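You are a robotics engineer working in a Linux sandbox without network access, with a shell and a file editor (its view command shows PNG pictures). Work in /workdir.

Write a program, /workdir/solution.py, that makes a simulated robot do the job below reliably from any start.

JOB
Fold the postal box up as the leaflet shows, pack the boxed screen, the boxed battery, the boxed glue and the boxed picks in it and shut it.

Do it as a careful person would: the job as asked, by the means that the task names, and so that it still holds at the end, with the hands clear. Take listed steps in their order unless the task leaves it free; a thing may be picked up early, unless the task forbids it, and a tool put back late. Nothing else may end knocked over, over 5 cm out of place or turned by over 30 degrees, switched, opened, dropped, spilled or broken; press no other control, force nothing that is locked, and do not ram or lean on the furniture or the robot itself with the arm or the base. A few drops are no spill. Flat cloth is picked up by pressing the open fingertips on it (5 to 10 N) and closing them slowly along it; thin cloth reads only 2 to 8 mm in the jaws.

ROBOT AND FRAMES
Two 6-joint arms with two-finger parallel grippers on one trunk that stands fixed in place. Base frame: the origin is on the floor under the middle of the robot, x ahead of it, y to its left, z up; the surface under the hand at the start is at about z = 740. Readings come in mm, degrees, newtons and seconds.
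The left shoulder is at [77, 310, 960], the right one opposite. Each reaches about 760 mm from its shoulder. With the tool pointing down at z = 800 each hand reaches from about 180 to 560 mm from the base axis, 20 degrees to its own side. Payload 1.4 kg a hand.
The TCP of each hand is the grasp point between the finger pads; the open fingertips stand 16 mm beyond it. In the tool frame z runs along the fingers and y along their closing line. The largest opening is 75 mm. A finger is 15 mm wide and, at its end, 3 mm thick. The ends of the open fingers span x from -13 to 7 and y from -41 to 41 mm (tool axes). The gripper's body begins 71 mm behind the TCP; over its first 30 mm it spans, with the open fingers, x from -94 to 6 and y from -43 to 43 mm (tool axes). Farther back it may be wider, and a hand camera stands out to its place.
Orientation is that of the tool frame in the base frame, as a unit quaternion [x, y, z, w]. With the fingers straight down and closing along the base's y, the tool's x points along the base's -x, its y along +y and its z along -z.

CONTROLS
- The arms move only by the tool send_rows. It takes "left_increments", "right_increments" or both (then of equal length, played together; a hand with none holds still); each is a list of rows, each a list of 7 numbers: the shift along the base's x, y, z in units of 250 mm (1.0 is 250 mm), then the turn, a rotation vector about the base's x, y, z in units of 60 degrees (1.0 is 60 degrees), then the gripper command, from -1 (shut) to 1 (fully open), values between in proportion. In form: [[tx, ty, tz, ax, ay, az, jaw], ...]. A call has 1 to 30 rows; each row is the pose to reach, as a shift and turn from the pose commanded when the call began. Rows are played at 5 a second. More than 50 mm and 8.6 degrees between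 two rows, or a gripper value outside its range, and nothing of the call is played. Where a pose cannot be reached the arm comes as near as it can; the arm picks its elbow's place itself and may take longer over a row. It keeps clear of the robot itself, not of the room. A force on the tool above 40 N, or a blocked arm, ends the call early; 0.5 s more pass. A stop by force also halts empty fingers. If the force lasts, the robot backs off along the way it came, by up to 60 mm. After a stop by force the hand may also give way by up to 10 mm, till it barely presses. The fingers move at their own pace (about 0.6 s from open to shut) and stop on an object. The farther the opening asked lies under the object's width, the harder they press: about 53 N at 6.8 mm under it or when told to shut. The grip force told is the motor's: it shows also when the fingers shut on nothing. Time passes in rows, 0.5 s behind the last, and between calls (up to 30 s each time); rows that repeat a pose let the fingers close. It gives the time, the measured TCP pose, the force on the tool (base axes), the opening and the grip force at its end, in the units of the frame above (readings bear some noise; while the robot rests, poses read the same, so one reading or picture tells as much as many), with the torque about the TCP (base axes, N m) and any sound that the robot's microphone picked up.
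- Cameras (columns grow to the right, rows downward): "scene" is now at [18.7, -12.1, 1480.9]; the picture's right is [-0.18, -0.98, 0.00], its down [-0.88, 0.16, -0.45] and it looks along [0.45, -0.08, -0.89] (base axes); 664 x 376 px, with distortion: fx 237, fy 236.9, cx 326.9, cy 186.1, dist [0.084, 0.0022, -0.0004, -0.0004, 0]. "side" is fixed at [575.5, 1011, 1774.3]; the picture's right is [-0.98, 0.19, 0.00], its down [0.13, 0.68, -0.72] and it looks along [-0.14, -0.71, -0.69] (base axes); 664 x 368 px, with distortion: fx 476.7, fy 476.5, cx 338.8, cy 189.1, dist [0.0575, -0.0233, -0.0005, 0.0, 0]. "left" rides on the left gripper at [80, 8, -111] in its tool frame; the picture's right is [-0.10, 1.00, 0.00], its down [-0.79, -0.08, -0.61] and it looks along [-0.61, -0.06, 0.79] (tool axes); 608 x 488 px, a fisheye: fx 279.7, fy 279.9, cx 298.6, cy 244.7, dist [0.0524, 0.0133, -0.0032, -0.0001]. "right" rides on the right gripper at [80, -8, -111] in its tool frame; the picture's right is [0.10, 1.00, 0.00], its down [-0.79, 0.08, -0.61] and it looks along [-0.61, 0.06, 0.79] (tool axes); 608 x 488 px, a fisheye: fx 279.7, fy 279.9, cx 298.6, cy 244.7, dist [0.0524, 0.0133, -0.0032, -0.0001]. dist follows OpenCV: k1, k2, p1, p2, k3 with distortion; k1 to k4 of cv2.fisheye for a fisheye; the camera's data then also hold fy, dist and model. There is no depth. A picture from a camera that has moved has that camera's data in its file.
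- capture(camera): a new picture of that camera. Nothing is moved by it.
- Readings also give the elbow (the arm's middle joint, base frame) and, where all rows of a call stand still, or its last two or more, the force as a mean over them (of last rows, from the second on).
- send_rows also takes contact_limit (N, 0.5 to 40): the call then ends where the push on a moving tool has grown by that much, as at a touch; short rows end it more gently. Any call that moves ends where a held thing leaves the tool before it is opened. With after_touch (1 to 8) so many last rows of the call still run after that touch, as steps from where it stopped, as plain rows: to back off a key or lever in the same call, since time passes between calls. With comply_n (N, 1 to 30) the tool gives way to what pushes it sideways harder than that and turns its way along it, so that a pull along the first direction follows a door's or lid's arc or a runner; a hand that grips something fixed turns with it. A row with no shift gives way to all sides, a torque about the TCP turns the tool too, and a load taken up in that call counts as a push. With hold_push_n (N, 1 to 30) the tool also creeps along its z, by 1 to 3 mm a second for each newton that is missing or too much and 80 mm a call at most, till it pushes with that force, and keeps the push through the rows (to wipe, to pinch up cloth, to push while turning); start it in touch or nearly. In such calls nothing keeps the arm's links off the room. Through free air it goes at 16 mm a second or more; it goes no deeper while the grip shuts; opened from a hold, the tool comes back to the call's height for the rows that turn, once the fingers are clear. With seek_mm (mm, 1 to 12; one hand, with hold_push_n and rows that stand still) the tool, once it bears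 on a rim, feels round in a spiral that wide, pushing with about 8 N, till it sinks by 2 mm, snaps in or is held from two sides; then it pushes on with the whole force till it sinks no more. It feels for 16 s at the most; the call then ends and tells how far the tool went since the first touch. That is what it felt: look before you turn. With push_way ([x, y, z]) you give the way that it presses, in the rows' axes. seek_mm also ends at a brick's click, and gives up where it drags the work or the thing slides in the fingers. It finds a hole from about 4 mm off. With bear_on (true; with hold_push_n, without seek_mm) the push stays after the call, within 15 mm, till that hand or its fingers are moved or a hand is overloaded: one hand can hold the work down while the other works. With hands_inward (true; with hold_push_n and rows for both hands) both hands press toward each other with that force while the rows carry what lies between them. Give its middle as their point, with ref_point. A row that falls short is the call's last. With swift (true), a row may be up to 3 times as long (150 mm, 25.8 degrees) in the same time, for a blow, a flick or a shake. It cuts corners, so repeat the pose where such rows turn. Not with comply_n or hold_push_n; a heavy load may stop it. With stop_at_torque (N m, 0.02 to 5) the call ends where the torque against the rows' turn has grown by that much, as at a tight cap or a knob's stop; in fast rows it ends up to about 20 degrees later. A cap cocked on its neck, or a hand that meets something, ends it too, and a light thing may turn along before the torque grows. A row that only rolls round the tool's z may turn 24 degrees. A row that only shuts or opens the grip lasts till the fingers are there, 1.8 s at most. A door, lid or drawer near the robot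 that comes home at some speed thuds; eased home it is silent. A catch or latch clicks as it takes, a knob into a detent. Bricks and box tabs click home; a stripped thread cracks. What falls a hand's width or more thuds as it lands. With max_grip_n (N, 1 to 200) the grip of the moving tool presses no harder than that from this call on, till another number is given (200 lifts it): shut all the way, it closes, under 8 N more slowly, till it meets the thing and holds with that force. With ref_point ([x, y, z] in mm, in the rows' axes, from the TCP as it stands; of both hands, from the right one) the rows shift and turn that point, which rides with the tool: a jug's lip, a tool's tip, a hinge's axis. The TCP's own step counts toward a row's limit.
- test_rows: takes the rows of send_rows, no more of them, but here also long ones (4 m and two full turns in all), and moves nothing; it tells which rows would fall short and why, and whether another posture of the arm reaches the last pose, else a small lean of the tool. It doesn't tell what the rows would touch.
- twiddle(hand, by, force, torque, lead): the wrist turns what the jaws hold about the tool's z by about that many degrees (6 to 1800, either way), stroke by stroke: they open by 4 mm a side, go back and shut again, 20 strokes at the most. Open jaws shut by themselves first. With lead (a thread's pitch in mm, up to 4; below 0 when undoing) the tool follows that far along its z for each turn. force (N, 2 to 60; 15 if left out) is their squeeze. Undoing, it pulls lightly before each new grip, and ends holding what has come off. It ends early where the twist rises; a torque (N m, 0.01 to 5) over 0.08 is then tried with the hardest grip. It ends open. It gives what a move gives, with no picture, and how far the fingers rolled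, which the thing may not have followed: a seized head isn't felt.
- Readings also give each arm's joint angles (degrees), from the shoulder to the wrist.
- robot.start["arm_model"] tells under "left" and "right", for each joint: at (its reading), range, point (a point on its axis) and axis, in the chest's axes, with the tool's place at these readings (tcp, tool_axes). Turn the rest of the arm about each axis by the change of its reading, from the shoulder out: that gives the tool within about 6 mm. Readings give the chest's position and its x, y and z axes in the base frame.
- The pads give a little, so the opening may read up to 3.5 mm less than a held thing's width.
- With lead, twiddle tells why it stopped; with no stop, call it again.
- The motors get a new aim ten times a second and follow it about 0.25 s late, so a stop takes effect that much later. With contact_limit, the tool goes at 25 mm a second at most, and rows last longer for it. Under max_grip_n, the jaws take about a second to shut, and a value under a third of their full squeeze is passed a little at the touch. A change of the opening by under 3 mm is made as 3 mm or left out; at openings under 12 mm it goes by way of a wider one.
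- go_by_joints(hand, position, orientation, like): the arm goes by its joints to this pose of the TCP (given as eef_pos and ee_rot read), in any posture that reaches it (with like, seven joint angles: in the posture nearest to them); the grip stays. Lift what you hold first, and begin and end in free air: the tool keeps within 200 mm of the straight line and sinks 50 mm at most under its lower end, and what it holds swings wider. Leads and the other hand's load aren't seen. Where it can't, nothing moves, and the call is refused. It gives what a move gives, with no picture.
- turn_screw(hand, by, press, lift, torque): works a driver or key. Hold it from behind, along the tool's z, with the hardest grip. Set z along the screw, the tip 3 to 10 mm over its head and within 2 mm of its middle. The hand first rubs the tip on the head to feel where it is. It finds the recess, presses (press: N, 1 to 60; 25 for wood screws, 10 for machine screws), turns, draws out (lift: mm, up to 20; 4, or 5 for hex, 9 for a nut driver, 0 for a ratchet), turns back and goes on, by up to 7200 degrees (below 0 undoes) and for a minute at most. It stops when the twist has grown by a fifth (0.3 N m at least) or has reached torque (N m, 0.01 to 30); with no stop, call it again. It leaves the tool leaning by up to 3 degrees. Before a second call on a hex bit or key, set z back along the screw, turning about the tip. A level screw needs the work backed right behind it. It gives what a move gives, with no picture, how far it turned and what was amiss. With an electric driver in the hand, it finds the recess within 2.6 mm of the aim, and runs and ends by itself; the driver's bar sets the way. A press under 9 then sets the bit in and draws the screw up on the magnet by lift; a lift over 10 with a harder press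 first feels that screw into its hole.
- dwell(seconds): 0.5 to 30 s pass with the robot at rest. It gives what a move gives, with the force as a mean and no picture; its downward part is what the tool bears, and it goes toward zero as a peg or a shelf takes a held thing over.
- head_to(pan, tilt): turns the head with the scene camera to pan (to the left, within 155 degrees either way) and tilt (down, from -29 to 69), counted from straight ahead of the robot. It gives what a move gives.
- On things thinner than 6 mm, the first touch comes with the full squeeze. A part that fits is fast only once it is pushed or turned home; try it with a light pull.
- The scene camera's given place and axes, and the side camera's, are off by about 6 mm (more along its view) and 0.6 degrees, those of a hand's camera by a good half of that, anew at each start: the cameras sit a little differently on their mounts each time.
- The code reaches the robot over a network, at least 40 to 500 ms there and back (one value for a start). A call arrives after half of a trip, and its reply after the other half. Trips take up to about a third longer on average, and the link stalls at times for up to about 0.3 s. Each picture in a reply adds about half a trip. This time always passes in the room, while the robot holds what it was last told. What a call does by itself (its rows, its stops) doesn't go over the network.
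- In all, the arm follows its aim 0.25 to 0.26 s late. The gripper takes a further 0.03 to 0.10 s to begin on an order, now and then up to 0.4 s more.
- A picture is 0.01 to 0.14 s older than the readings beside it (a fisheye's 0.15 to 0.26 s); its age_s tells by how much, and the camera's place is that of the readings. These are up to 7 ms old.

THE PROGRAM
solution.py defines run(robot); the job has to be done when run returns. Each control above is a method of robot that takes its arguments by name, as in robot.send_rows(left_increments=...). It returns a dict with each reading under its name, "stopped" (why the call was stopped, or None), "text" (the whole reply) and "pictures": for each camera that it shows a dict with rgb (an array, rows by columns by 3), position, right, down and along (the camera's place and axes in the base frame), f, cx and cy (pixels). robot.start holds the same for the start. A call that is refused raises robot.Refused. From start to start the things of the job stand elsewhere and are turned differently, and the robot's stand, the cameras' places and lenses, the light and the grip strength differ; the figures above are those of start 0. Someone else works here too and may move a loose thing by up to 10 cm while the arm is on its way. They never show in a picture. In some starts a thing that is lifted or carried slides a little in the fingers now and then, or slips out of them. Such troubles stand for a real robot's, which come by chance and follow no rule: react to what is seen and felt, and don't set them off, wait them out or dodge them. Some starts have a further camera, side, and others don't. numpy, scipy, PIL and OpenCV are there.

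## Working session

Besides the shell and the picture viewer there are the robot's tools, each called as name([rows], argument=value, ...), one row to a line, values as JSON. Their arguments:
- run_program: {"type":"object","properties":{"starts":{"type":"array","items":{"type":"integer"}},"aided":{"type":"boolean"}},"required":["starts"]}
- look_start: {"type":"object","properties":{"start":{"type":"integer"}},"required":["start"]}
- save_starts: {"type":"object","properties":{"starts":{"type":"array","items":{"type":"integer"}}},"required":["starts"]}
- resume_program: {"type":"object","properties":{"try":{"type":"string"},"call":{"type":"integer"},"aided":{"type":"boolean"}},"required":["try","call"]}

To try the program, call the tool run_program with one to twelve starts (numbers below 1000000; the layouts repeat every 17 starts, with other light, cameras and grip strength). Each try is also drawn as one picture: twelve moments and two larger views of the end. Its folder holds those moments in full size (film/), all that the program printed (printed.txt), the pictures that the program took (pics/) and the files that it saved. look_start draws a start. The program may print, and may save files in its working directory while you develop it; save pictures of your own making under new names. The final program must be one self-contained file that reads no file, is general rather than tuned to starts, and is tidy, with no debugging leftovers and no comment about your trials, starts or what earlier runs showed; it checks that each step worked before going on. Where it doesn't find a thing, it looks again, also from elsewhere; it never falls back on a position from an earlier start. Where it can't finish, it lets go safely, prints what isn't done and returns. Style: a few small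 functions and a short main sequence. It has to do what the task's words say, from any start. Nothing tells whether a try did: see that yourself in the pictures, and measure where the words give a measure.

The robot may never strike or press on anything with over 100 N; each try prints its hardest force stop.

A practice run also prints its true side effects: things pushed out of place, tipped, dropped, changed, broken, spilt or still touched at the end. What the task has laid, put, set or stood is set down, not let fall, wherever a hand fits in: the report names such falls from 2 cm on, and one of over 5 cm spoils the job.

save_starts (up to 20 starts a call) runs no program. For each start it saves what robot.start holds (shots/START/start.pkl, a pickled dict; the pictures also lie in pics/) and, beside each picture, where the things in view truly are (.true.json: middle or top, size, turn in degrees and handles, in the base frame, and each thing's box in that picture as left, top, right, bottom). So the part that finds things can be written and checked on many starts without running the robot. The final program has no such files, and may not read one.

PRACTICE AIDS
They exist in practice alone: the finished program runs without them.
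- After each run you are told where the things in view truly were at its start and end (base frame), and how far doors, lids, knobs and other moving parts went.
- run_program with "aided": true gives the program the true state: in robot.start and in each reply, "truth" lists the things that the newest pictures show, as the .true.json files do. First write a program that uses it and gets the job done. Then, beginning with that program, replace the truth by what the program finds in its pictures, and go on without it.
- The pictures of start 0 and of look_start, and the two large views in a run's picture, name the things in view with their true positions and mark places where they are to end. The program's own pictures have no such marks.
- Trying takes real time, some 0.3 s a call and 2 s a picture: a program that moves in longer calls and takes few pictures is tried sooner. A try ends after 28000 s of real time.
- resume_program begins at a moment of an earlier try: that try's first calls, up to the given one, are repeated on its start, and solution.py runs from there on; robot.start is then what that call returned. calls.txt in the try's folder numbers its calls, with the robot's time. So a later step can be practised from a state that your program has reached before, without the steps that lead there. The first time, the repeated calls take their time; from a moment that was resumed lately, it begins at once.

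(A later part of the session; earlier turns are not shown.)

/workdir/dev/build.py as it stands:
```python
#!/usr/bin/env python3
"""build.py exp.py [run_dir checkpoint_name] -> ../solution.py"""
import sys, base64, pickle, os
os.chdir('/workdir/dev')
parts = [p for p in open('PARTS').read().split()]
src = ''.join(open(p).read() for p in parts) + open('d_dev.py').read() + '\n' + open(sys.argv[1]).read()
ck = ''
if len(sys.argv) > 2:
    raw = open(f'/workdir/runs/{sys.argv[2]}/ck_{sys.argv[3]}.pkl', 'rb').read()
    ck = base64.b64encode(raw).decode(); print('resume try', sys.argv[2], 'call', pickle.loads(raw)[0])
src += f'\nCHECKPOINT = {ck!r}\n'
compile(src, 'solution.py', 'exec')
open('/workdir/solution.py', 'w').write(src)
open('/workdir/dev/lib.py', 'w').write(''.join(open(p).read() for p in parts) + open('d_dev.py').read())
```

run_program(starts=[16,14,5,9], aided=true)

```text
start 16: the program ran to its end; ended at 149 s after 77 calls; force stops 0; side effects: none; picture: runs/051_start16/film.png
truly, at the start (base frame, mm): postal box middle [445.0, -3.0, 741.0], turned -20.0 degrees; boxed screen middle [515.0, 375.0, 749.0], turned 102.0 degrees; postal box inside top [446.0, -2.0, 743.0], turned -20.0 degrees; boxed battery middle [722.0, 469.0, 749.0], turned -60.0 degrees; boxed glue middle [470.0, -289.0, 750.0], turned 41.0 degrees; boxed picks middle [595.0, -281.0, 748.0], turned 111.0 degrees; postal box left front ear middle [291.0, -62.0, 741.0], turned to -0.0 degrees (shut 90.0, open 0.0); postal box front wall middle [410.0, -103.0, 741.0], turned to -0.0 degrees (shut 90.0, open 0.0); postal box wall top middle [400.0, -129.0, 741.0], turned to -0.0 degrees (shut 90.0, open 0.0); postal box inner wall middle [391.0, -154.0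, 741.0], turned to -0.0 degrees (shut 90.0, open 0.0); postal box left side middle [327.0, 39.0, 741.0], turned to 0.0 degrees (shut 90.0, open 0.0); postal box left back ear middle [363.0, 138.0, 741.0], turned to 0.0 degrees (shut 90.0, open 0.0); postal box right front ear middle [527.0, -147.0, 741.0], turned to -0.0 degrees (shut 90.0, open 0.0); postal box left lid wing middle [408.0, 233.0, 741.0], turned to 0.0 degrees (shut 90.0, open 0.0); postal box back wall middle [481.0, 96.0, 741.0], turned to -0.0 degrees (shut 90.0, open 0.0); postal box right side middle [564.0, -46.0, 741.0], turned to 0.0 degrees (shut 90.0, open 0.0)
truly, at the end (base frame, mm): postal box middle [445.0, -3.0, 741.0], turned -20.0 degrees; boxed screen middle [478.0, 474.0, 749.0], turned 91.0 degrees; postal box inside top [446.0, -2.0, 743.0], turned -20.0 degrees; boxed battery middle [722.0, 469.0, 749.0], turned -60.0 degrees; boxed glue middle [478.0, -316.0, 750.0], turned 90.0 degrees; boxed picks middle [595.0, -281.0, 748.0], turned 111.0 degrees; postal box right front ear middle [527.0, -147.0, 741.0], turned to -0.0 degrees (shut 90.0, open 0.0); postal box lid flap middle [548.0, 281.0, 741.0], turned to 0.0 degrees (shut 90.0, open 0.0); postal box right side middle [564.0, -46.0, 741.0], turned to 0.0 degrees (shut 90.0, open 0.0); postal box inner wall middle [391.0, -154.0, 741.0], turned to -0.0 degrees (shut 90.0, open 0.0); postal box wall top middle [400.0, -129.0, 741.0], turned to -0.0 degrees (shut 90.0, open 0.0); postal box front wall middle [410.0, -103.0, 741.0], turned to -0.0 degrees (shut 90.0, open 0.0); pine stock carton middle [885.0, -330.0, 894.0], turned -90.0 degrees; pine stock carton middle [885.0, -330.0, 791.0], turned -89.0 degrees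; postal box leaflet middle [802.0, -31.0, 873.0], turned -83.0 degrees; postal box right lid wing middle [625.0, 154.0, 741.0], turned to 0.0 degrees (shut 90.0, open 0.0)
truly, parts that move: postal box left front ear turns from 90 (shut) to 0 (open) degrees: -0 at the start, -0 to -0 on the way, -0 at the end; postal box front wall turns from 90 (shut) to 0 (open) degrees: -0 at the start, -0 to -0 on the way, -0 at the end; postal box wall top turns from 90 (shut) to 0 (open) degrees: -0 at the start, -0 to -0 on the way, -0 at the end; postal box inner wall turns from 90 (shut) to 0 (open) degrees: -0 at the start, -0 to -0 on the way, -0 at the end; postal box left side turns from 90 (shut) to 0 (open) degrees: 0 at the start, 0 to 0 on the way, 0 at the end; postal box left back ear turns from 90 (shut) to 0 (open) degrees: 0 at the start, 0 to 0 on the way, 0 at the end; postal box right front ear turns from 90 (shut) to 0 (open) degrees: -0 at the start, -0 to -0 on the way, -0 at the end; postal box left lid wing turns from 90 (shut) to 0 (open) degrees: 0 at the start, 0 to 0 on the way, 0 at the end

start 14: the program ran to its end; ended at 145 s after 67 calls; force stops 0; side effects: none; picture: runs/051_start14/film.png
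truly, at the start (base frame, mm): postal box middle [385.0, -125.0, 741.0], turned 20.0 degrees; boxed screen middle [443.0, 267.0, 749.0], turned -70.0 degrees; postal box inside top [384.0, -123.0, 743.0], turned 20.0 degrees; boxed battery middle [579.0, 438.0, 749.0], turned -129.0 degrees; boxed glue middle [401.0, -437.0, 750.0], turned 103.0 degrees; boxed picks middle [285.0, -359.0, 748.0], turned -2.0 degrees; postal box lid middle [316.0, 69.0, 741.0], turned to 0.0 degrees (shut 90.0, open 0.0); postal box left side middle [267.0, -167.0, 741.0], turned to 0.0 degrees (shut 90.0, open 0.0); postal box left lid wing middle [206.0, 33.0, 741.0], turned to 0.0 degrees (shut 90.0, open 0.0); postal box lid flap middle [284.0, 160.0, 741.0], turned to 0.0 degrees (shut 90.0, open 0.0); postal box left front ear middle [303.0, -268.0, 741.0], turned to -0.0 degrees (shut 90.0, open 0.0); postal box back wall middle [350.0, -25.0, 741.0], turned to -0.0 degrees (shut 90.0, open 0.0); postal box left back ear middle [232.0, -68.0, 741.0], turned to 0.0 degrees (shut 90.0, open 0.0); postal box front wall middle [420.0, -225.0, 741.0], turned to -0.0 degrees (shut 90.0, open 0.0); postal box right lid wing middle [424.0, 111.0, 741.0], turned to 0.0 degrees (shut 90.0, open 0.0); postal box wall top middle [430.0, -251.0, 741.0], turned to -0.0 degrees (shut 90.0, open 0.0)
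truly, at the end (base frame, mm): postal box middle [385.0, -125.0, 741.0], turned 20.0 degrees; boxed screen middle [436.0, 465.0, 749.0], turned -90.0 degrees; postal box inside top [384.0, -123.0, 743.0], turned 20.0 degrees; boxed battery middle [579.0, 438.0, 749.0], turned -129.0 degrees; boxed glue middle [401.0, -437.0, 750.0], turned 103.0 degrees; boxed picks middle [453.0, -355.0, 748.0], turned 89.0 degrees; postal box inner wall middle [439.0, -276.0, 741.0], turned to -0.0 degrees (shut 90.0, open 0.0); postal box wall top middle [430.0, -251.0, 741.0], turned to -0.0 degrees (shut 90.0, open 0.0); postal box left front ear middle [303.0, -268.0, 741.0], turned to -0.0 degrees (shut 90.0, open 0.0); postal box front wall middle [420.0, -225.0, 741.0], turned to -0.0 degrees (shut 90.0, open 0.0); postal box right front ear middle [539.0, -184.0, 741.0], turned to -0.0 degrees (shut 90.0, open 0.0); postal box left side middle [267.0, -167.0, 741.0], turned to 0.0 degrees (shut 90.0, open 0.0); pine stock carton middle [785.0, -430.0, 894.0], turned -90.0 degrees; pine stock carton middle [785.0, -430.0, 791.0], turned -89.0 degrees; pine stock carton middle [785.0, -538.0, 894.0], turned -89.0 degrees; pine stock carton middle [785.0, -538.0, 791.0], turned -91.0 degrees
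truly, parts that move: postal box lid turns from 90 (shut) to 0 (open) degrees: 0 at the start, 0 to 0 on the way, 0 at the end; postal box left side turns from 90 (shut) to 0 (open) degrees: 0 at the start, 0 to 0 on the way, 0 at the end; postal box left lid wing turns from 90 (shut) to 0 (open) degrees: 0 at the start, 0 to 0 on the way, 0 at the end; postal box lid flap turns from 90 (shut) to 0 (open) degrees: 0 at the start, 0 to 0 on the way, 0 at the end; postal box left front ear turns from 90 (shut) to 0 (open) degrees: -0 at the start, -0 to -0 on the way, -0 at the end; postal box back wall turns from 90 (shut) to 0 (open) degrees: -0 at the start, -0 to -0 on the way, -0 at the end; postal box left back ear turns from 90 (shut) to 0 (open) degrees: 0 at the start, 0 to 0 on the way, 0 at the end; postal box front wall turns from 90 (shut) to 0 (open) degrees: -0 at the start, -0 to -0 on the way, -0 at the end

start 5: the program ran to its end; ended at 135 s after 73 calls; force stops 0; side effects: none; picture: runs/051_start5/film.png
truly, at the start (base frame, mm): postal box middle [404.0, 89.0, 741.0], turned 147.0 degrees; boxed screen middle [415.0, 417.0, 749.0], turned -104.0 degrees; postal box inside top [403.0, 87.0, 743.0], turned 147.0 degrees; boxed battery middle [586.0, 399.0, 749.0], turned -174.0 degrees; boxed glue middle [600.0, -415.0, 750.0], turned 67.0 degrees; boxed picks middle [363.0, -335.0, 748.0], turned -120.0 degrees; postal box lid middle [293.0, -85.0, 741.0], turned to -0.0 degrees (shut 90.0, open 0.0); postal box right side middle [298.0, 156.0, 741.0], turned to 0.0 degrees (shut 90.0, open 0.0); postal box left lid wing middle [388.0, -150.0, 741.0], turned to 0.0 degrees (shut 90.0, open 0.0); postal box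 lid flap middle [241.0, -166.0, 741.0], turned to 0.0 degrees (shut 90.0, open 0.0); postal box right back ear middle [241.0, 68.0, 741.0], turned to 0.0 degrees (shut 90.0, open 0.0); postal box back wall middle [347.0, 0.0, 741.0], turned to -0.0 degrees (shut 90.0, open 0.0); postal box right front ear middle [356.0, 247.0, 741.0], turned to -0.0 degrees (shut 90.0, open 0.0); postal box left back ear middle [453.0, -68.0, 741.0], turned to 0.0 degrees (shut 90.0, open 0.0); postal box right lid wing middle [194.0, -25.0, 741.0], turned to 0.0 degrees (shut 90.0, open 0.0); postal box front wall middle [461.0, 178.0, 741.0], turned to -0.0 degrees (shut 90.0, open 0.0)
truly, at the end (base frame, mm): postal box middle [404.0, 89.0, 741.0], turned 147.0 degrees; boxed screen middle [415.0, 417.0, 749.0], turned -104.0 degrees; postal box inside top [403.0, 87.0, 743.0], turned 147.0 degrees; boxed battery middle [586.0, 399.0, 749.0], turned -174.0 degrees; boxed glue middle [498.0, -447.0, 750.0], turned 91.0 degrees; boxed picks middle [364.0, -466.0, 748.0], turned -89.0 degrees; postal box inner wall middle [490.0, 223.0, 741.0], turned to -0.0 degrees (shut 90.0, open 0.0); postal box wall top middle [476.0, 201.0, 741.0], turned to -0.0 degrees (shut 90.0, open 0.0); pine stock carton middle [835.0, -488.0, 894.0], turned -89.0 degrees; pine stock carton middle [835.0, -380.0, 894.0], turned -90.0 degrees; postal box front wall middle [461.0, 178.0, 741.0], turned to -0.0 degrees (shut 90.0, open 0.0); pine stock carton middle [835.0, -488.0, 791.0], turned -91.0 degrees; pine stock carton middle [835.0, -380.0, 791.0], turned -89.0 degrees; postal box left front ear middle [568.0, 111.0, 741.0], turned to -0.0 degrees (shut 90.0, open 0.0); postal box right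 front ear middle [356.0, 247.0, 741.0], turned to -0.0 degrees (shut 90.0, open 0.0); postal box left lid wing middle [388.0, -150.0, 741.0], turned to 0.0 degrees (shut 90.0, open 0.0)
truly, parts that move: postal box lid turns from 90 (shut) to 0 (open) degrees: -0 at the start, -0 to -0 on the way, -0 at the end; postal box right side turns from 90 (shut) to 0 (open) degrees: 0 at the start, 0 to 0 on the way, 0 at the end; postal box left lid wing turns from 90 (shut) to 0 (open) degrees: 0 at the start, 0 to 0 on the way, 0 at the end; postal box lid flap turns from 90 (shut) to 0 (open) degrees: 0 at the start, 0 to 0 on the way, 0 at the end; postal box right back ear turns from 90 (shut) to 0 (open) degrees: 0 at the start, 0 to 0 on the way, 0 at the end; postal box back wall turns from 90 (shut) to 0 (open) degrees: -0 at the start, -0 to -0 on the way, -0 at the end; postal box right front ear turns from 90 (shut) to 0 (open) degrees: -0 at the start, -0 to -0 on the way, -0 at the end; postal box left back ear turns from 90 (shut) to 0 (open) degrees: 0 at the start, 0 to 0 on the way, 0 at the end

start 9: the program ran to its end; ended at 117 s after 65 calls; force stops 0; side effects: none; picture: runs/051_start9/film.png
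truly, at the start (base frame, mm): postal box middle [461.0, 23.0, 741.0], turned -1.0 degrees; boxed screen middle [655.0, 452.0, 749.0], turned -89.0 degrees; postal box inside top [461.0, 24.0, 743.0], turned -1.0 degrees; boxed battery middle [692.0, 341.0, 749.0], turned 148.0 degrees; boxed glue middle [408.0, -342.0, 750.0], turned -176.0 degrees; boxed picks middle [537.0, -264.0, 748.0], turned 23.0 degrees; postal box left front ear middle [335.0, -84.0, 741.0], turned to -0.0 degrees (shut 90.0, open 0.0); postal box left side middle [335.0, 24.0, 741.0], turned to 0.0 degrees (shut 90.0, open 0.0); postal box front wall middle [460.0, -83.0, 741.0], turned to -0.0 degrees (shut 90.0, open 0.0); postal box wall top middle [460.0, -111.0, 741.0], turned to -0.0 degrees (shut 90.0, open 0.0); postal box inner wall middle [460.0, -137.0, 741.0], turned to -0.0 degrees (shut 90.0, open 0.0); postal box lid flap middle [464.0, 325.0, 741.0], turned to 0.0 degrees (shut 90.0, open 0.0); postal box left back ear middle [337.0, 129.0, 741.0], turned to 0.0 degrees (shut 90.0, open 0.0); postal box left lid wing middle [348.0, 233.0, 741.0], turned to 0.0 degrees (shut 90.0, open 0.0); postal box back wall middle [462.0, 128.0, 741.0], turned to -0.0 degrees (shut 90.0, open 0.0); postal box lid middle [463.0, 229.0, 741.0], turned to 0.0 degrees (shut 90.0, open 0.0)
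truly, at the end (base frame, mm): postal box middle [461.0, 23.0, 741.0], turned -1.0 degrees; boxed screen middle [655.0, 452.0, 749.0], turned -89.0 degrees; postal box inside top [461.0, 24.0, 743.0], turned -1.0 degrees; boxed battery middle [692.0, 341.0, 749.0], turned 148.0 degrees; boxed glue middle [408.0, -342.0, 750.0], turned -176.0 degrees; boxed picks middle [496.0, -314.0, 748.0], turned 90.0 degrees; postal box inner wall middle [460.0, -137.0, 741.0], turned to -0.0 degrees (shut 90.0, open 0.0); postal box lid flap middle [464.0, 325.0, 741.0], turned to 0.0 degrees (shut 90.0, open 0.0); postal box right lid wing middle [579.0, 231.0, 741.0], turned to 0.0 degrees (shut 90.0, open 0.0); postal box wall top middle [460.0, -111.0, 741.0], turned to -0.0 degrees (shut 90.0, open 0.0); postal box front wall middle [460.0, -83.0, 741.0], turned to -0.0 degrees (shut 90.0, open 0.0); postal box right front ear middle [586.0, -86.0, 741.0], turned to -0.0 degrees (shut 90.0, open 0.0); postal box lid middle [463.0, 229.0, 741.0], turned to 0.0 degrees (shut 90.0, open 0.0); postal box left front ear middle [335.0, -84.0, 741.0], turned to -0.0 degrees (shut 90.0, open 0.0); postal box right back ear middle [588.0, 127.0, 741.0], turned to 0.0 degrees (shut 90.0, open 0.0); postal box right side middle [587.0, 21.0, 741.0], turned to 0.0 degrees (shut 90.0, open 0.0)
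truly, parts that move: postal box left front ear turns from 90 (shut) to 0 (open) degrees: -0 at the start, -0 to -0 on the way, -0 at the end; postal box left side turns from 90 (shut) to 0 (open) degrees: 0 at the start, 0 to 0 on the way, 0 at the end; postal box front wall turns from 90 (shut) to 0 (open) degrees: -0 at the start, -0 to -0 on the way, -0 at the end; postal box wall top turns from 90 (shut) to 0 (open) degrees: -0 at the start, -0 to -0 on the way, -0 at the end; postal box inner wall turns from 90 (shut) to 0 (open) degrees: -0 at the start, -0 to -0 on the way, -0 at the end; postal box lid flap turns from 90 (shut) to 0 (open) degrees: 0 at the start, 0 to 0 on the way, 0 at the end; postal box left back ear turns from 90 (shut) to 0 (open) degrees: 0 at the start, 0 to 0 on the way, 0 at the end; postal box left lid wing turns from 90 (shut) to 0 (open) degrees: 0 at the start, 0 to 0 on the way, 0 at the end
```

```bash
cd /workdir/dev; for r in $(ls -d ../runs/05[1-4]*); do W=200 ./lg $(basename $r); done
```

```text
051_start14
   [1] TIGHT hands 174 platform 170 joints 6
   [20] TIGHT hands 558 platform 170 joints 6
   [37] TIGHT hands 558 platform 170 joints 6
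[37] checkpoint room
[39] scan screen miss 0.8 [440.6 271.7 740.   21.2] | [443.0, 267.0, 749.0] 20.0 t0
[39] scan battery miss 2.0 [579.8 445.  740.  141.9] | [579.0, 438.0, 749.0] -39.0 t0
[39] scan glue miss inf None | [401.0, -437.0, 750.0] 13.0 t0
[39] scan picks miss inf None | [285.0, -359.0, 748.0] 88.0 t0
[41] scan glue miss 0.8 [ 400.4 -432.8  740.    13.8] | [401.0, -437.0, 750.0] 13.0 t0
[41] scan picks miss 1.0 [ 283.  -355.9  740.    85.2] | [285.0, -359.0, 748.0] 88.0 t0
[43] close picks miss 0.5 [ 282.3 -353.8  740.    87.7] | [285.0, -359.0, 748.0] 88.0 t0
[46] grip picks w 43.9 err [ 0.3 -0.1  0.4]
[49] put picks w 43.9 err [ 0.2 -0.3 -0.1] [-0.6  0.8  0.3]
[52] close picks miss 0.5 [ 450.9 -351.5  740.   179. ] | [453.0, -355.0, 748.0] -1.0 t0
[54] close glue miss 0.5 [ 400.  -432.6  740.    13.3] | [401.0, -437.0, 750.0] 13.0 t0
[56] close screen miss 0.6 [440.6 271.7 740.   20.3] | [443.0, 267.0, 749.0] 20.0 t0
[59] grip screen w 57.8 err [ 0.5 -0.3  0.3]
[62] put screen w 57.8 err [-0.2 -0.9  0.6] [0.9 0.5 4.5]
[65] close screen miss 0.4 [433.  471.3 740.  180.6] | [436.0, 465.0, 749.0] 0.0 t0
[67] close battery miss 1.4 [579.1 444.3 740.  140.9] | [579.0, 438.0, 749.0] -39.0 t0
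  File "solution.py", line 1555, in main
    stage()
  File "solution.py", line 1538, in <lambda>
    stages = [('room', lambda: packer.make_room(blanks)),
                               ~~~~~~~~~~~~~~~~^^^^^^^^
  File "solution.py", line 1316, in make_room
    goal = self.free_spot(arm, item, blanks)
  File "solution.py", line 1290, in free_spot
    raise Halt(f'there is no room for the boxed {item.name}')
<run_path>.Halt: there is no room for the boxed battery
051_start16
[37] checkpoint room
[39] scan screen miss 1.0 [528.4 371.6 740.   11.4] | [515.0, 375.0, 749.0] 12.0 t0
[39] scan battery miss inf None | [722.0, 469.0, 749.0] 30.0 t0
[39] scan glue miss inf None | [470.0, -289.0, 750.0] -49.0 t0
[39] scan picks miss inf None | [595.0, -281.0, 748.0] 21.0 t0
[41] scan battery miss 2.8 [739.3 461.2 740.   29.9] | [722.0, 469.0, 749.0] 30.0 t0
[41] scan glue miss inf None | [470.0, -289.0, 750.0] -49.0 t0
[41] scan picks miss inf None | [595.0, -281.0, 748.0] 21.0 t0
[43] scan glue miss 1.5 [ 475.1 -288.5  740.   131. ] | [470.0, -289.0, 750.0] -49.0 t0
[43] scan picks miss 3.5 [ 599.8 -281.9  740.    19. ] | [595.0, -281.0, 748.0] 21.0 t0
[45] scan picks miss 1.4 [ 598.2 -281.5  740.    20.7] | [595.0, -281.0, 748.0] 21.0 t0
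[47] close glue miss 0.6 [ 473.2 -291.1  740.   130.5] | [470.0, -289.0, 750.0] -49.0 t0
[50] grip glue w 23.2 err [0.7 0.1 0.1]
[53] put glue w 23.2 err [ 0.3 -0.6 -0. ] [0.3 0.2 3.5]
[56] close glue miss 0.6 [ 481.4 -318.8  740.    -0.7] | [478.0, -316.0, 750.0] 0.0 t0
[58] close screen miss 0.5 [528.8 373.  740.   11. ] | [515.0, 375.0, 749.0] 12.0 t0
[61] grip screen w 57.8 err [ 0.8  0.4 -0.2]
[64] put screen w 57.8 err [-0.8  0.4  0.2] [-0.6 -1.   0.9]
[67] close screen miss 0.4 [494.  473.3 740.  180.6] | [478.0, 474.0, 749.0] 1.0 t0
[69] close picks miss 0.9 [ 599.8 -284.7  740.    19.9] | [595.0, -281.0, 748.0] 21.0 t0
[71] close battery miss 3.1 [742.4 462.8 740.   35. ] | [722.0, 469.0, 749.0] 30.0 t0
[73] close battery miss 2.9 [741.4 464.2 740.   34.9] | [722.0, 469.0, 749.0] 30.0 t0
[75] close battery miss 2.9 [743.6 465.1 740.   34.8] | [722.0, 469.0, 749.0] 30.0 t0
[77] close battery miss 3.0 [742.5 464.8 740.   35.1] | [722.0, 469.0, 749.0] 30.0 t0
  File "solution.py", line 1555, in main
    stage()
  File "solution.py", line 1538, in <lambda>
    stages = [('room', lambda: packer.make_room(blanks)),
                               ~~~~~~~~~~~~~~~~^^^^^^^^
  File "solution.py", line 1312, in make_room
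    spot = self.locate(arm, item)
  File "solution.py", line 1243, in locate
    raise Halt(f'the boxed {item.name} is not seen clearly')
<run_path>.Halt: the boxed battery is not seen clearly
051_start5
   [1] TIGHT hands 248 platform 171 joints 6
   [20] TIGHT hands 559 platform 170 joints 6
   [37] TIGHT hands 560 platform 170 joints 6
[37] checkpoint room
[39] scan screen miss 0.6 [428.1 409.6 740.  163.9] | [415.0, 417.0, 749.0] -14.0 t0
[39] scan battery miss 2.8 [601.  388.7 740.   95.8] | [586.0, 399.0, 749.0] -84.0 t0
[39] scan glue miss inf None | [600.0, -415.0, 750.0] -23.0 t0
[39] scan picks miss inf None | [363.0, -335.0, 748.0] -30.0 t0
[41] scan glue miss 1.0 [ 596.  -422.8  740.   155.1] | [600.0, -415.0, 750.0] -23.0 t0
[41] scan picks miss 0.8 [ 362.3 -339.9  740.   147.9] | [363.0, -335.0, 748.0] -30.0 t0
[43] close picks miss 0.5 [ 361.2 -339.2  740.   148.4] | [363.0, -335.0, 748.0] -30.0 t0
[46] grip picks w 43.9 err [-0.8  1.7  0.3]
[49] put picks w 43.9 err [-1.7  0.  -0.4] [-1.  -0.3  1.7]
[52] close picks miss 0.5 [ 359.9 -471.1  740.   178.6] | [364.0, -466.0, 748.0] 1.0 t0
[54] close screen miss 0.4 [429.1 411.4 740.  164.6] | [415.0, 417.0, 749.0] -14.0 t0
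[56] close glue miss 0.5 [ 596.6 -423.1  740.   155.4] | [600.0, -415.0, 750.0] -23.0 t0
[59] grip glue w 23.0 err [0.6 0.5 1.2]
[62] put glue w 23.0 err [-1.9  0.3  1.2] [ 0.2 -0.1  4.1]
[65] close glue miss 0.6 [ 497.4 -454.   740.     0.6] | [498.0, -447.0, 750.0] 1.0 t0
[67] close battery miss 1.8 [549.9 380.8 740.   96.1] | [586.0, 399.0, 749.0] -84.0 t0
[69] close battery miss 1.7 [614.2 392.9 740.   96.2] | [586.0, 399.0, 749.0] -84.0 t0
[71] close battery miss 1.3 [655.1 398.4 740.   95.6] | [586.0, 399.0, 749.0] -84.0 t0
[73] close battery miss 2.9 [564.9 383.3 740.   94.4] | [586.0, 399.0, 749.0] -84.0 t0
  File "solution.py", line 1555, in main
    stage()
  File "solution.py", line 1538, in <lambda>
    stages = [('room', lambda: packer.make_room(blanks)),
                               ~~~~~~~~~~~~~~~~^^^^^^^^
  File "solution.py", line 1312, in make_room
    spot = self.locate(arm, item)
  File "solution.py", line 1243, in locate
    raise Halt(f'the boxed {item.name} is not seen clearly')
<run_path>.Halt: the boxed battery is not seen clearly
051_start9
   [1] TIGHT hands 479 platform 169 joints 6
   [20] TIGHT hands 564 platform 170 joints 6
   [37] TIGHT hands 565 platform 170 joints 6
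[37] checkpoint room
[39] scan screen miss 8.5 [638.6 445.7 740.    1.2] | [655.0, 452.0, 749.0] 1.0 t0
[39] scan battery miss inf None | [692.0, 341.0, 749.0] 58.0 t0
[39] scan glue miss inf None | [408.0, -342.0, 750.0] -86.0 t0
[39] scan picks miss inf None | [537.0, -264.0, 748.0] -67.0 t0
[41] scan screen miss 0.7 [659.5 443.9 740.   -0.5] | [655.0, 452.0, 749.0] 1.0 t0
[41] scan battery miss 3.3 [697.4 332.7 740.   59.5] | [692.0, 341.0, 749.0] 58.0 t0
[41] scan glue miss inf None | [408.0, -342.0, 750.0] -86.0 t0
[41] scan picks miss inf None | [537.0, -264.0, 748.0] -67.0 t0
[43] scan battery miss 3.5 [700.4 332.  740.   59.1] | [692.0, 341.0, 749.0] 58.0 t0
[43] scan glue miss inf None | [408.0, -342.0, 750.0] -86.0 t0
[43] scan picks miss inf None | [537.0, -264.0, 748.0] -67.0 t0
[45] scan battery miss inf None | [692.0, 341.0, 749.0] 58.0 t0
[45] scan glue miss inf None | [408.0, -342.0, 750.0] -86.0 t0
[45] scan picks miss inf None | [537.0, -264.0, 748.0] -67.0 t0
[47] scan battery miss 2.5 [698.9 336.9 740.   62.8] | [692.0, 341.0, 749.0] 58.0 t0
[47] scan glue miss inf None | [408.0, -342.0, 750.0] -86.0 t0
[47] scan picks miss inf None | [537.0, -264.0, 748.0] -67.0 t0
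[49] scan glue miss 1.1 [ 407.6 -347.   740.    94.4] | [408.0, -342.0, 750.0] -86.0 t0
[49] scan picks miss 1.8 [ 538.9 -269.   740.   114.3] | [537.0, -264.0, 748.0] -67.0 t0
[51] close glue miss 0.5 [ 407.9 -346.   740.    93.7] | [408.0, -342.0, 750.0] -86.0 t0
[53] close picks miss 0.7 [ 538.  -270.2  740.   113.1] | [537.0, -264.0, 748.0] -67.0 t0
[56] grip picks w 44.0 err [-0.   0.5  1.1]
[59] put picks w 44.0 err [1.3 0.2 0.6] [1.1 0.4 3.4]
[62] close picks miss 0.6 [ 495.7 -320.1  740.   180.5] | [496.0, -314.0, 748.0] 0.0 t0
[64] close screen miss 0.7 [660.2 443.8 740.    0.3] | [655.0, 452.0, 749.0] 1.0 t0
  File "solution.py", line 1555, in main
    stage()
  File "solution.py", line 1538, in <lambda>
    stages = [('room', lambda: packer.make_room(blanks)),
                               ~~~~~~~~~~~~~~~~^^^^^^^^
  File "solution.py", line 1314, in make_room
    self.draw_near(arm, item)
  File "solution.py", line 1304, in draw_near
    slide(self.rig, {arm: (np.linspace(spot[:3], goal, 12) + item.size[2] * Z, tool(arm.bearing(goal)))}, 6)
  File "solution.py", line 1178, in slide
    drawn = [arm.pressing(*pose, press * (pull - Z)) for pose, pull in zip(poses, pulls)]
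             ~~~~~~~~~~~~^^^^^^^^^^^^^^^^^^^^^^^^^^^
  File "solution.py", line 198, in pressing
    q = self.chain.inverse(*self.motor_pose(p, R))
                            ~~~~~~~~~~~~~~~^^^^^^
  File "solution.py", line 192, in motor_pose
    raise Halt(f'the {self.hand} hand cannot reach {np.round(p)}')
<run_path>.Halt: the left hand cannot reach [645. 441. 761.]
```

```bash
cd /workdir/dev; wc -l p_*.py d_dev.py full.py build.py; cat p_kin.py p_arm.py
```

```text
  257 p_arm.py
  183 p_blank.py
  133 p_box.py
   68 p_item.py
  385 p_job.py
  100 p_kin.py
  207 p_pack.py
   36 p_see.py
  158 d_dev.py
   28 full.py
   14 build.py
 1569 total
import collections
import copy
import functools
import re

import numpy as np
import cv2
from scipy.optimize import least_squares
from scipy.spatial.transform import Rotation

# ---------------------------------------------------------------- geometry

X, Y, Z = np.eye(3)
DOWN = np.diag([-1.0, 1.0, -1.0])
HANDS = ('left', 'right')
TABLE = 740.0


def vec(*a):
    return np.array(a, float)


def unit(v):
    return v / np.linalg.norm(v)


def sin(a):
    return np.sin(np.radians(a))


def cos(a):
    return np.cos(np.radians(a))


def angle(y, x):
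    return np.degrees(np.arctan2(y, x))


def wrap(a):
    return (a + 180) % 360 - 180


def rot(v):
    """Rotation matrix of a rotation vector in degrees."""
    return cv2.Rodrigues(np.radians(np.asarray(v, float)))[0]


def rotvec(R):
    return Rotation.from_matrix(R).as_rotvec(degrees=True)


class Chain:
    """Forward and inverse kinematics of one arm, from the robot's own arm model."""
    JOINTS = [0, 1, 3, 4, 5, 6]
    HOME = vec(0, 0, 90, 90, 90, 0)

    def __init__(self, start, hand):
        m = start['arm_model'][hand]
        C, o = np.array(start['chest axes']).T, np.array(start['chest position'])
        self.at = np.array(m['at'])[self.JOINTS]
        self.limits = np.array(m['range'])[self.JOINTS]
        self.points = np.array(m['point'])[self.JOINTS] @ C.T + o
        self.axes = np.array([unit(C @ m['axis'][j]) for j in self.JOINTS])
        self.tcp = C @ m['tcp'] + o
        self.tool = rot(rotvec(C @ np.array(m['tool_axes']).T))
        self.tcp, self.tool, self.points, self.axes = self.forward(self.HOME)
        self.at = self.HOME

    def forward(self, q):
        R, t, points, axes = np.eye(3), np.zeros(3), [], []
        for a, c, d in zip(self.axes, self.points, q - self.at):
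            points.append(R @ c + t)
            axes.append(R @ a)
            Q = rot(a * d)
            t, R = t + R @ (c - Q @ c), R @ Q
        return R @ self.tcp + t, R @ self.tool, np.array(points), np.array(axes)

    def inverse(self, p, R):
        """Joint angles of the elbow-up posture, or None out of reach."""
        base, shoulder, elbow, wrist, bend = self.points[:5]
        knot = vec(wrist[0], wrist[1], bend[2])
        w = p + R @ self.tool.T @ (knot - self.tcp) - base
        azimuth = angle(w[1], w[0])
        R = rot(-Z * azimuth) @ R
        pitch = angle(-R[2, 2], R[0, 2])
        side = np.degrees(np.arcsin(np.clip(R[1, 2], -1, 1)))
        rest = (rot(Y * (pitch - 90)) @ rot(X * side) @ DOWN).T @ R
        link = wrist[2] - bend[2]
        r = np.hypot(w[0], w[1]) - link * cos(pitch) - (shoulder - base)[0]
        z = w[2] + link * sin(pitch) - (shoulder - base)[2]
        upper, fore = (elbow - shoulder)[2], np.hypot(*(wrist - elbow)[[0, 2]])
        c = (r * r + z * z - upper ** 2 - fore ** 2) / (2 * upper * fore)
        if abs(c) > 0.985:
            return None
        knee = np.degrees(np.arccos(c))
        lift = angle(r, z) - angle(fore * sin(knee), upper + fore * c)
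        knee += angle(*(wrist - elbow)[[2, 0]])
        signs = np.sign([self.axes[0, 2], 1, 1, 1, self.axes[4, 0], -self.axes[5, 2]])
        turn = vec(azimuth, lift, knee - 90, pitch - lift - knee, side, angle(rest[1, 0], rest[0, 0]))
        return self.HOME + signs * turn


# ---------------------------------------------------------------- the arms

TIP = vec(0, 0, 16)
WRIST = vec(-44, 0, -166.3)


class Halt(Exception):
    """The job can't go on."""


class Slipped(Halt):
    """What the hand held is gone."""


class Arm:
    """One arm. Its poses are those of the fingertips, with the arm's estimated errors taken out."""
    # joint zeros (6), give under the arm's weight (4), camera shift (3) and turn (3), base shift (3) and tilt (2)
    PRIOR = np.r_[np.zeros(6), 0.05, 0.05, 0.5, 0.5, np.zeros(11)]
    SPREAD = np.r_[[2.0] * 6, 0.02, 0.02, 0.15, 0.15, [3.0] * 3, [0.35] * 3, [6.0] * 3, 1, 1]
    STIFFNESS = vec(200, 320, 250, 15, 15, 10)

    def __init__(self, start, hand):
        self.hand, self.side = hand, 1 if hand == 'left' else -1
        self.chain = Chain(start, hand)
        self.errors = self.PRIOR.copy()
        self.opening = 75.0
        self.read(start)
        self.aim, self.adrift = self.motors, False

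    def read(self, reply):
        h = self.hand
        self.motors = np.array(reply[h + '_eef_pos']), Rotation.from_quat(reply[h + '_ee_rot']).as_matrix()
        self.joints = np.array(reply[h + '_joint angles'])[Chain.JOINTS]
        self.force = np.array(reply[h + '_contact_force'])
        self.width = reply[h + '_width']

    def weight_torques(self, q):
        p, R, points, axes = self.chain.forward(q)
        wrist = p + R @ WRIST
        masses = [(1, (points[1] + points[2]) / 2, 1.4), (2, (points[2] + points[3]) / 2, 1.0),
                  (3, (points[3] + wrist) / 2, 0.45), (4, wrist + 20 * R[:, 2], 0.4), (5, wrist + 80 * R[:, 2], 0.7)]
        lever = [sum(m * (c - points[j]) for k, c, m in masses if k >= j) for j in range(6)]
        return (np.cross(lever, -0.00981 * Z) * axes).sum(1)

    def joint_errors(self, q, errors):
        return errors[:6] + np.r_[0, errors[6:10], 0] * self.weight_torques(q)

    def mounting(self, errors):
        """How the arm's base truly stands: a turn and a shift."""
        T, base = rot([errors[19], errors[20], 0]), self.chain.points[0]
        return T, base - T @ base + errors[16:19]

    def true_pose(self, motors, q, errors=None):
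        errors = self.errors if errors is None else errors
        p0, R0 = self.chain.forward(q)[:2]
        p1, R1 = self.chain.forward(q + self.joint_errors(q, errors))[:2]
        R, (T, t) = R1 @ R0.T @ motors[1], self.mounting(errors)
        return T @ (motors[0] + p1 - p0 + R @ TIP) + t, T @ R

    @property
    def pose(self):
        return self.true_pose(self.motors, self.joints)

    @property
    def goal(self):
        """The pose last asked for."""
        q = self.chain.inverse(*self.aim)
        return self.true_pose(self.aim, self.joints if q is None else q)

    def joints_for(self, p, R):
        T, t = self.mounting(self.errors)
        q = self.chain.inverse(T.T @ (p - R @ TIP - t), T.T @ R)
        return None if q is None else q - self.joint_errors(q, self.errors)

    def margin(self, p, R):
        """Degrees that the pose leaves to the nearest joint limit; negative if out of reach."""
        q = self.joints_for(p, R)
        return -99.0 if q is None else np.minimum(q - self.chain.limits[:, 0], self.chain.limits[:, 1] - q).min()

    def bearing(self, p):
        return angle(*(p - self.chain.points[0])[1::-1])

    def eased(self, p, R):
        """The turn R, leaned away from the arm's base as little as it takes to leave the joints some room."""
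        axis = unit(np.cross(p - self.chain.points[0], Z))
        return max((rot(axis * lean) @ R for lean in range(0, 50, 3)), key=lambda Q: min(self.margin(p, Q), 7))

    def motor_pose(self, p, R):
        if self.margin(p, R) < 0.3:
            raise Halt(f'the {self.hand} hand cannot reach {np.round(p)}')
        return self.chain.forward(self.joints_for(p, R))[:2]

    def pressing(self, p, R, force, at=None):
        """The pose to ask for so that the soft joints press with a force at a pose."""
        at = p if at is None else at
        q = self.chain.inverse(*self.motor_pose(p, R))
        points, axes = self.chain.forward(q)[2:]
        give = np.degrees(1 / self.STIFFNESS) + np.r_[0, self.errors[6:10], 0]
        q = q + give * (np.cross((at - points) / 1000, force) * axes).sum(1)
        return self.true_pose(self.chain.forward(q)[:2], q)

    def rows(self, poses):
        rows, (p0, R0) = [], self.aim
        for p, R, opening in poses:
            p, R = self.motor_pose(p, R)
            rows.append([float(v) for v in np.r_[(p - p0) / 250, rotvec(R @ R0.T) / 60, np.clip(opening / 37.5 - 1, -1, 1)]])
        return rows


def blend(a, b, t):
    return a[0] + (b[0] - a[0]) * t, rot(rotvec(b[1] @ a[1].T) * t) @ a[1]


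def spaced(ways, step):
    """The arms' ways in even steps that keep pace with each other."""
    tracks = {arm: [] for arm in ways}
    at = {arm: (*arm.goal, arm.opening) for arm in ways}
    for k in range(max(map(len, ways.values()))):
        to = {arm: (*way[min(k, len(way) - 1)], at[arm][2]) for arm, way in ways.items()}
        turns = {a: np.linalg.norm(rotvec(to[a][1] @ at[a][1].T)) for a in ways}
        n = max(max(np.linalg.norm(to[a][0] - at[a][0]) / step, turns[a] / min(7.5, step)) for a in ways)
        for t in np.linspace(0, 1, max(1, int(np.ceil(n))) + 1)[1:]:
            for arm in ways:
                tracks[arm].append((*blend(at[arm], to[arm], t), at[arm][2] + (to[arm][2] - at[arm][2]) * t))
        at = to
    return tracks


class Rig:
    """Both arms and the cameras."""

    def __init__(self, robot):
        self.robot = robot
        self.left, self.right = self.arms = [Arm(robot.start, h) for h in HANDS]
        self.scene_errors, self.clicks = np.zeros(6), 0

    def take(self, reply):
        self.clicks += str(reply.get('heard')).count('click')
        for arm in self.arms:
            arm.read(reply)
        return reply

    def move(self, ways, step=35.0, rest=0, carrying=False, **options):
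        """Lead each arm in ways through its list of (place, turn[, opening]); return why it stopped early, if so."""
        while True:
            goals = {arm: [arm.goal] for arm in self.arms}
            tracks = {arm: t + t[-1:] * rest for arm, t in spaced(ways, step).items()}
            total = len(tracks[next(iter(ways))])
            size = int(np.ceil(total / np.ceil(total / 30)))
            for k in range(0, total, size):
                stopped = self.play({arm: t[k:k + size] for arm, t in tracks.items()}, options)
                if stopped:
                    break
            if not stopped or carrying or 'left the tool' not in stopped:
                return stopped
            row = min(k + int(re.search(r'\d+', stopped)[0]), total - 1)
            ways, rest = goals | {arm: t[row:] for arm, t in tracks.items()}, 0

    def follow(self, ways, **options):
        stopped = self.move(ways, **options)
        if stopped:
            raise (Slipped if 'left the tool' in stopped else Halt)(stopped)

    def travel(self, arm, to, height=110, exact=True, **options):
        """Up from where the hand is, across and down to a pose; the hand turns the way its joints allow."""
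        ends = [(vec(p[0], p[1], max(p[2], TABLE + height)), R) for p, R in (arm.pose, to[:2])]
        first, last = ((p, arm.eased(p, R)) for p, R in ends)
        q = [arm.chain.inverse(*arm.motor_pose(*pose)) for pose in (first, last)]
        between = [(blend(first, last, t)[0], arm.chain.forward(q[0] + (q[1] - q[0]) * t)[1]) for t in (1 / 3, 2 / 3)]
        across = [(p, arm.eased(p, R)) for p, R in between] if np.abs(q[1] - q[0]).max() > 50 else []
        way = [(*first, arm.opening), *across, (*last, *to[2:])]
        self.follow({arm: way + [to] * exact}, **options)

    def play(self, tracks, options):
        rows = {arm.hand + '_increments': arm.rows(t) for arm, t in tracks.items()}
        reply = self.take(self.robot.send_rows(**rows, **options))
        short = any('out of reach' in key for key in reply)
        for arm in self.arms:
            if arm in tracks:
                arm.opening = tracks[arm][-1][2]
            if reply['stopped'] or short:
                arm.aim, arm.adrift = arm.motors, True
            elif arm in tracks:
                arm.aim = arm.motor_pose(*tracks[arm][-1][:2])
        if short:
            raise Halt('an arm is in the way of the robot itself')
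        return reply['stopped']

    def anchor(self, arm):
        """After a stop the pose that the robot holds as commanded is only roughly known: set it anew, in free air."""
        if arm.adrift:
            p, R = arm.aim
            self.take(self.robot.go_by_joints(hand=arm.hand, position=p.tolist(), like=np.insert(arm.joints, 2, 0).tolist(),
                                              orientation=Rotation.from_matrix(R).as_quat().tolist()))
            arm.adrift = False

    def look(self, arm=None):
        name = arm.hand if arm else 'scene'
        return View(self.robot.capture(camera=name)['pictures'][name], self, arm)


# ---------------------------------------------------------------- the cameras

class View:
    """A picture with its camera's place."""

    def __init__(self, picture, rig, arm):
        self.data, self.rgb, self.arm = picture, picture['rgb'], arm
        self.given = np.array(picture['position']), np.array([picture[k] for k in ('right', 'down', 'along')]).T
        if arm:
            self.motors, self.joints, self.width = arm.motors, arm.joints, arm.width
        self.place, self.axes = self.camera(arm.errors if arm else rig.scene_errors)

    def camera(self, errors):
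        place, axes = self.given
        if not self.arm:
            return place + errors[:3], rot(errors[3:]) @ axes
        p0, R0 = self.motors
        p, R = self.arm.true_pose(self.motors, self.joints, errors)
        return p + R @ (R0.T @ (place - p0) - TIP + errors[10:13]), R @ rot(errors[13:16]) @ R0.T @ axes

    def project(self, points, camera=None):
        place, axes = camera or (self.place, self.axes)
        x, y, z = np.moveaxis((points - place) @ axes, -1, 0)
        c, k = self.data, self.data['dist']
        if c['model'] == 'fisheye':
            r = np.hypot(x, y) + 1e-9
            t = np.arctan2(r, z)
            s = t * np.polyval([k[3], k[2], k[1], k[0], 1], t * t) / r
            u, v = x * s, y * s
        else:
            x, y = x / z, y / z
            r2 = x * x + y * y
            s = np.polyval([k[4], k[1], k[0], 1], r2)
            u = x * s + 2 * k[2] * x * y + k[3] * (r2 + 2 * x * x)
            v = y * s + 2 * k[3] * x * y + k[2] * (r2 + 2 * y * y)
        return np.stack([c['cx'] + c['f'] * u, c['cy'] + c['fy'] * v], -1)

    def blue(self):
        """The blue channel, in which card stands out most, with the robot's dark hands blanked out."""
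        rgb = self.rgb.astype(np.float32)
        blue = cv2.GaussianBlur(rgb[..., 2], (0, 0), 0.7)
        light = cv2.GaussianBlur(rgb.max(2), (0, 0), 1.5)
        dark = cv2.morphologyEx((light < 0.42 * np.percentile(light, 90)).astype(np.uint8), cv2.MORPH_OPEN, np.ones((7, 7)))
        blue[cv2.dilate(dark, np.ones((9, 9))) > 0] = np.nan
        return blue

    def sample(self, image, points):
        uv = self.project(points).astype(np.float32)
        return cv2.remap(image, uv[..., 0], uv[..., 1], cv2.INTER_LINEAR)

    def from_above(self, x, y, z):
        """The picture laid onto the level plane z, with rows along x and columns along y."""
        return self.sample(self.rgb, np.stack(np.broadcast_arrays(x[:, None], y[None], z), -1)).astype(np.float32)
```

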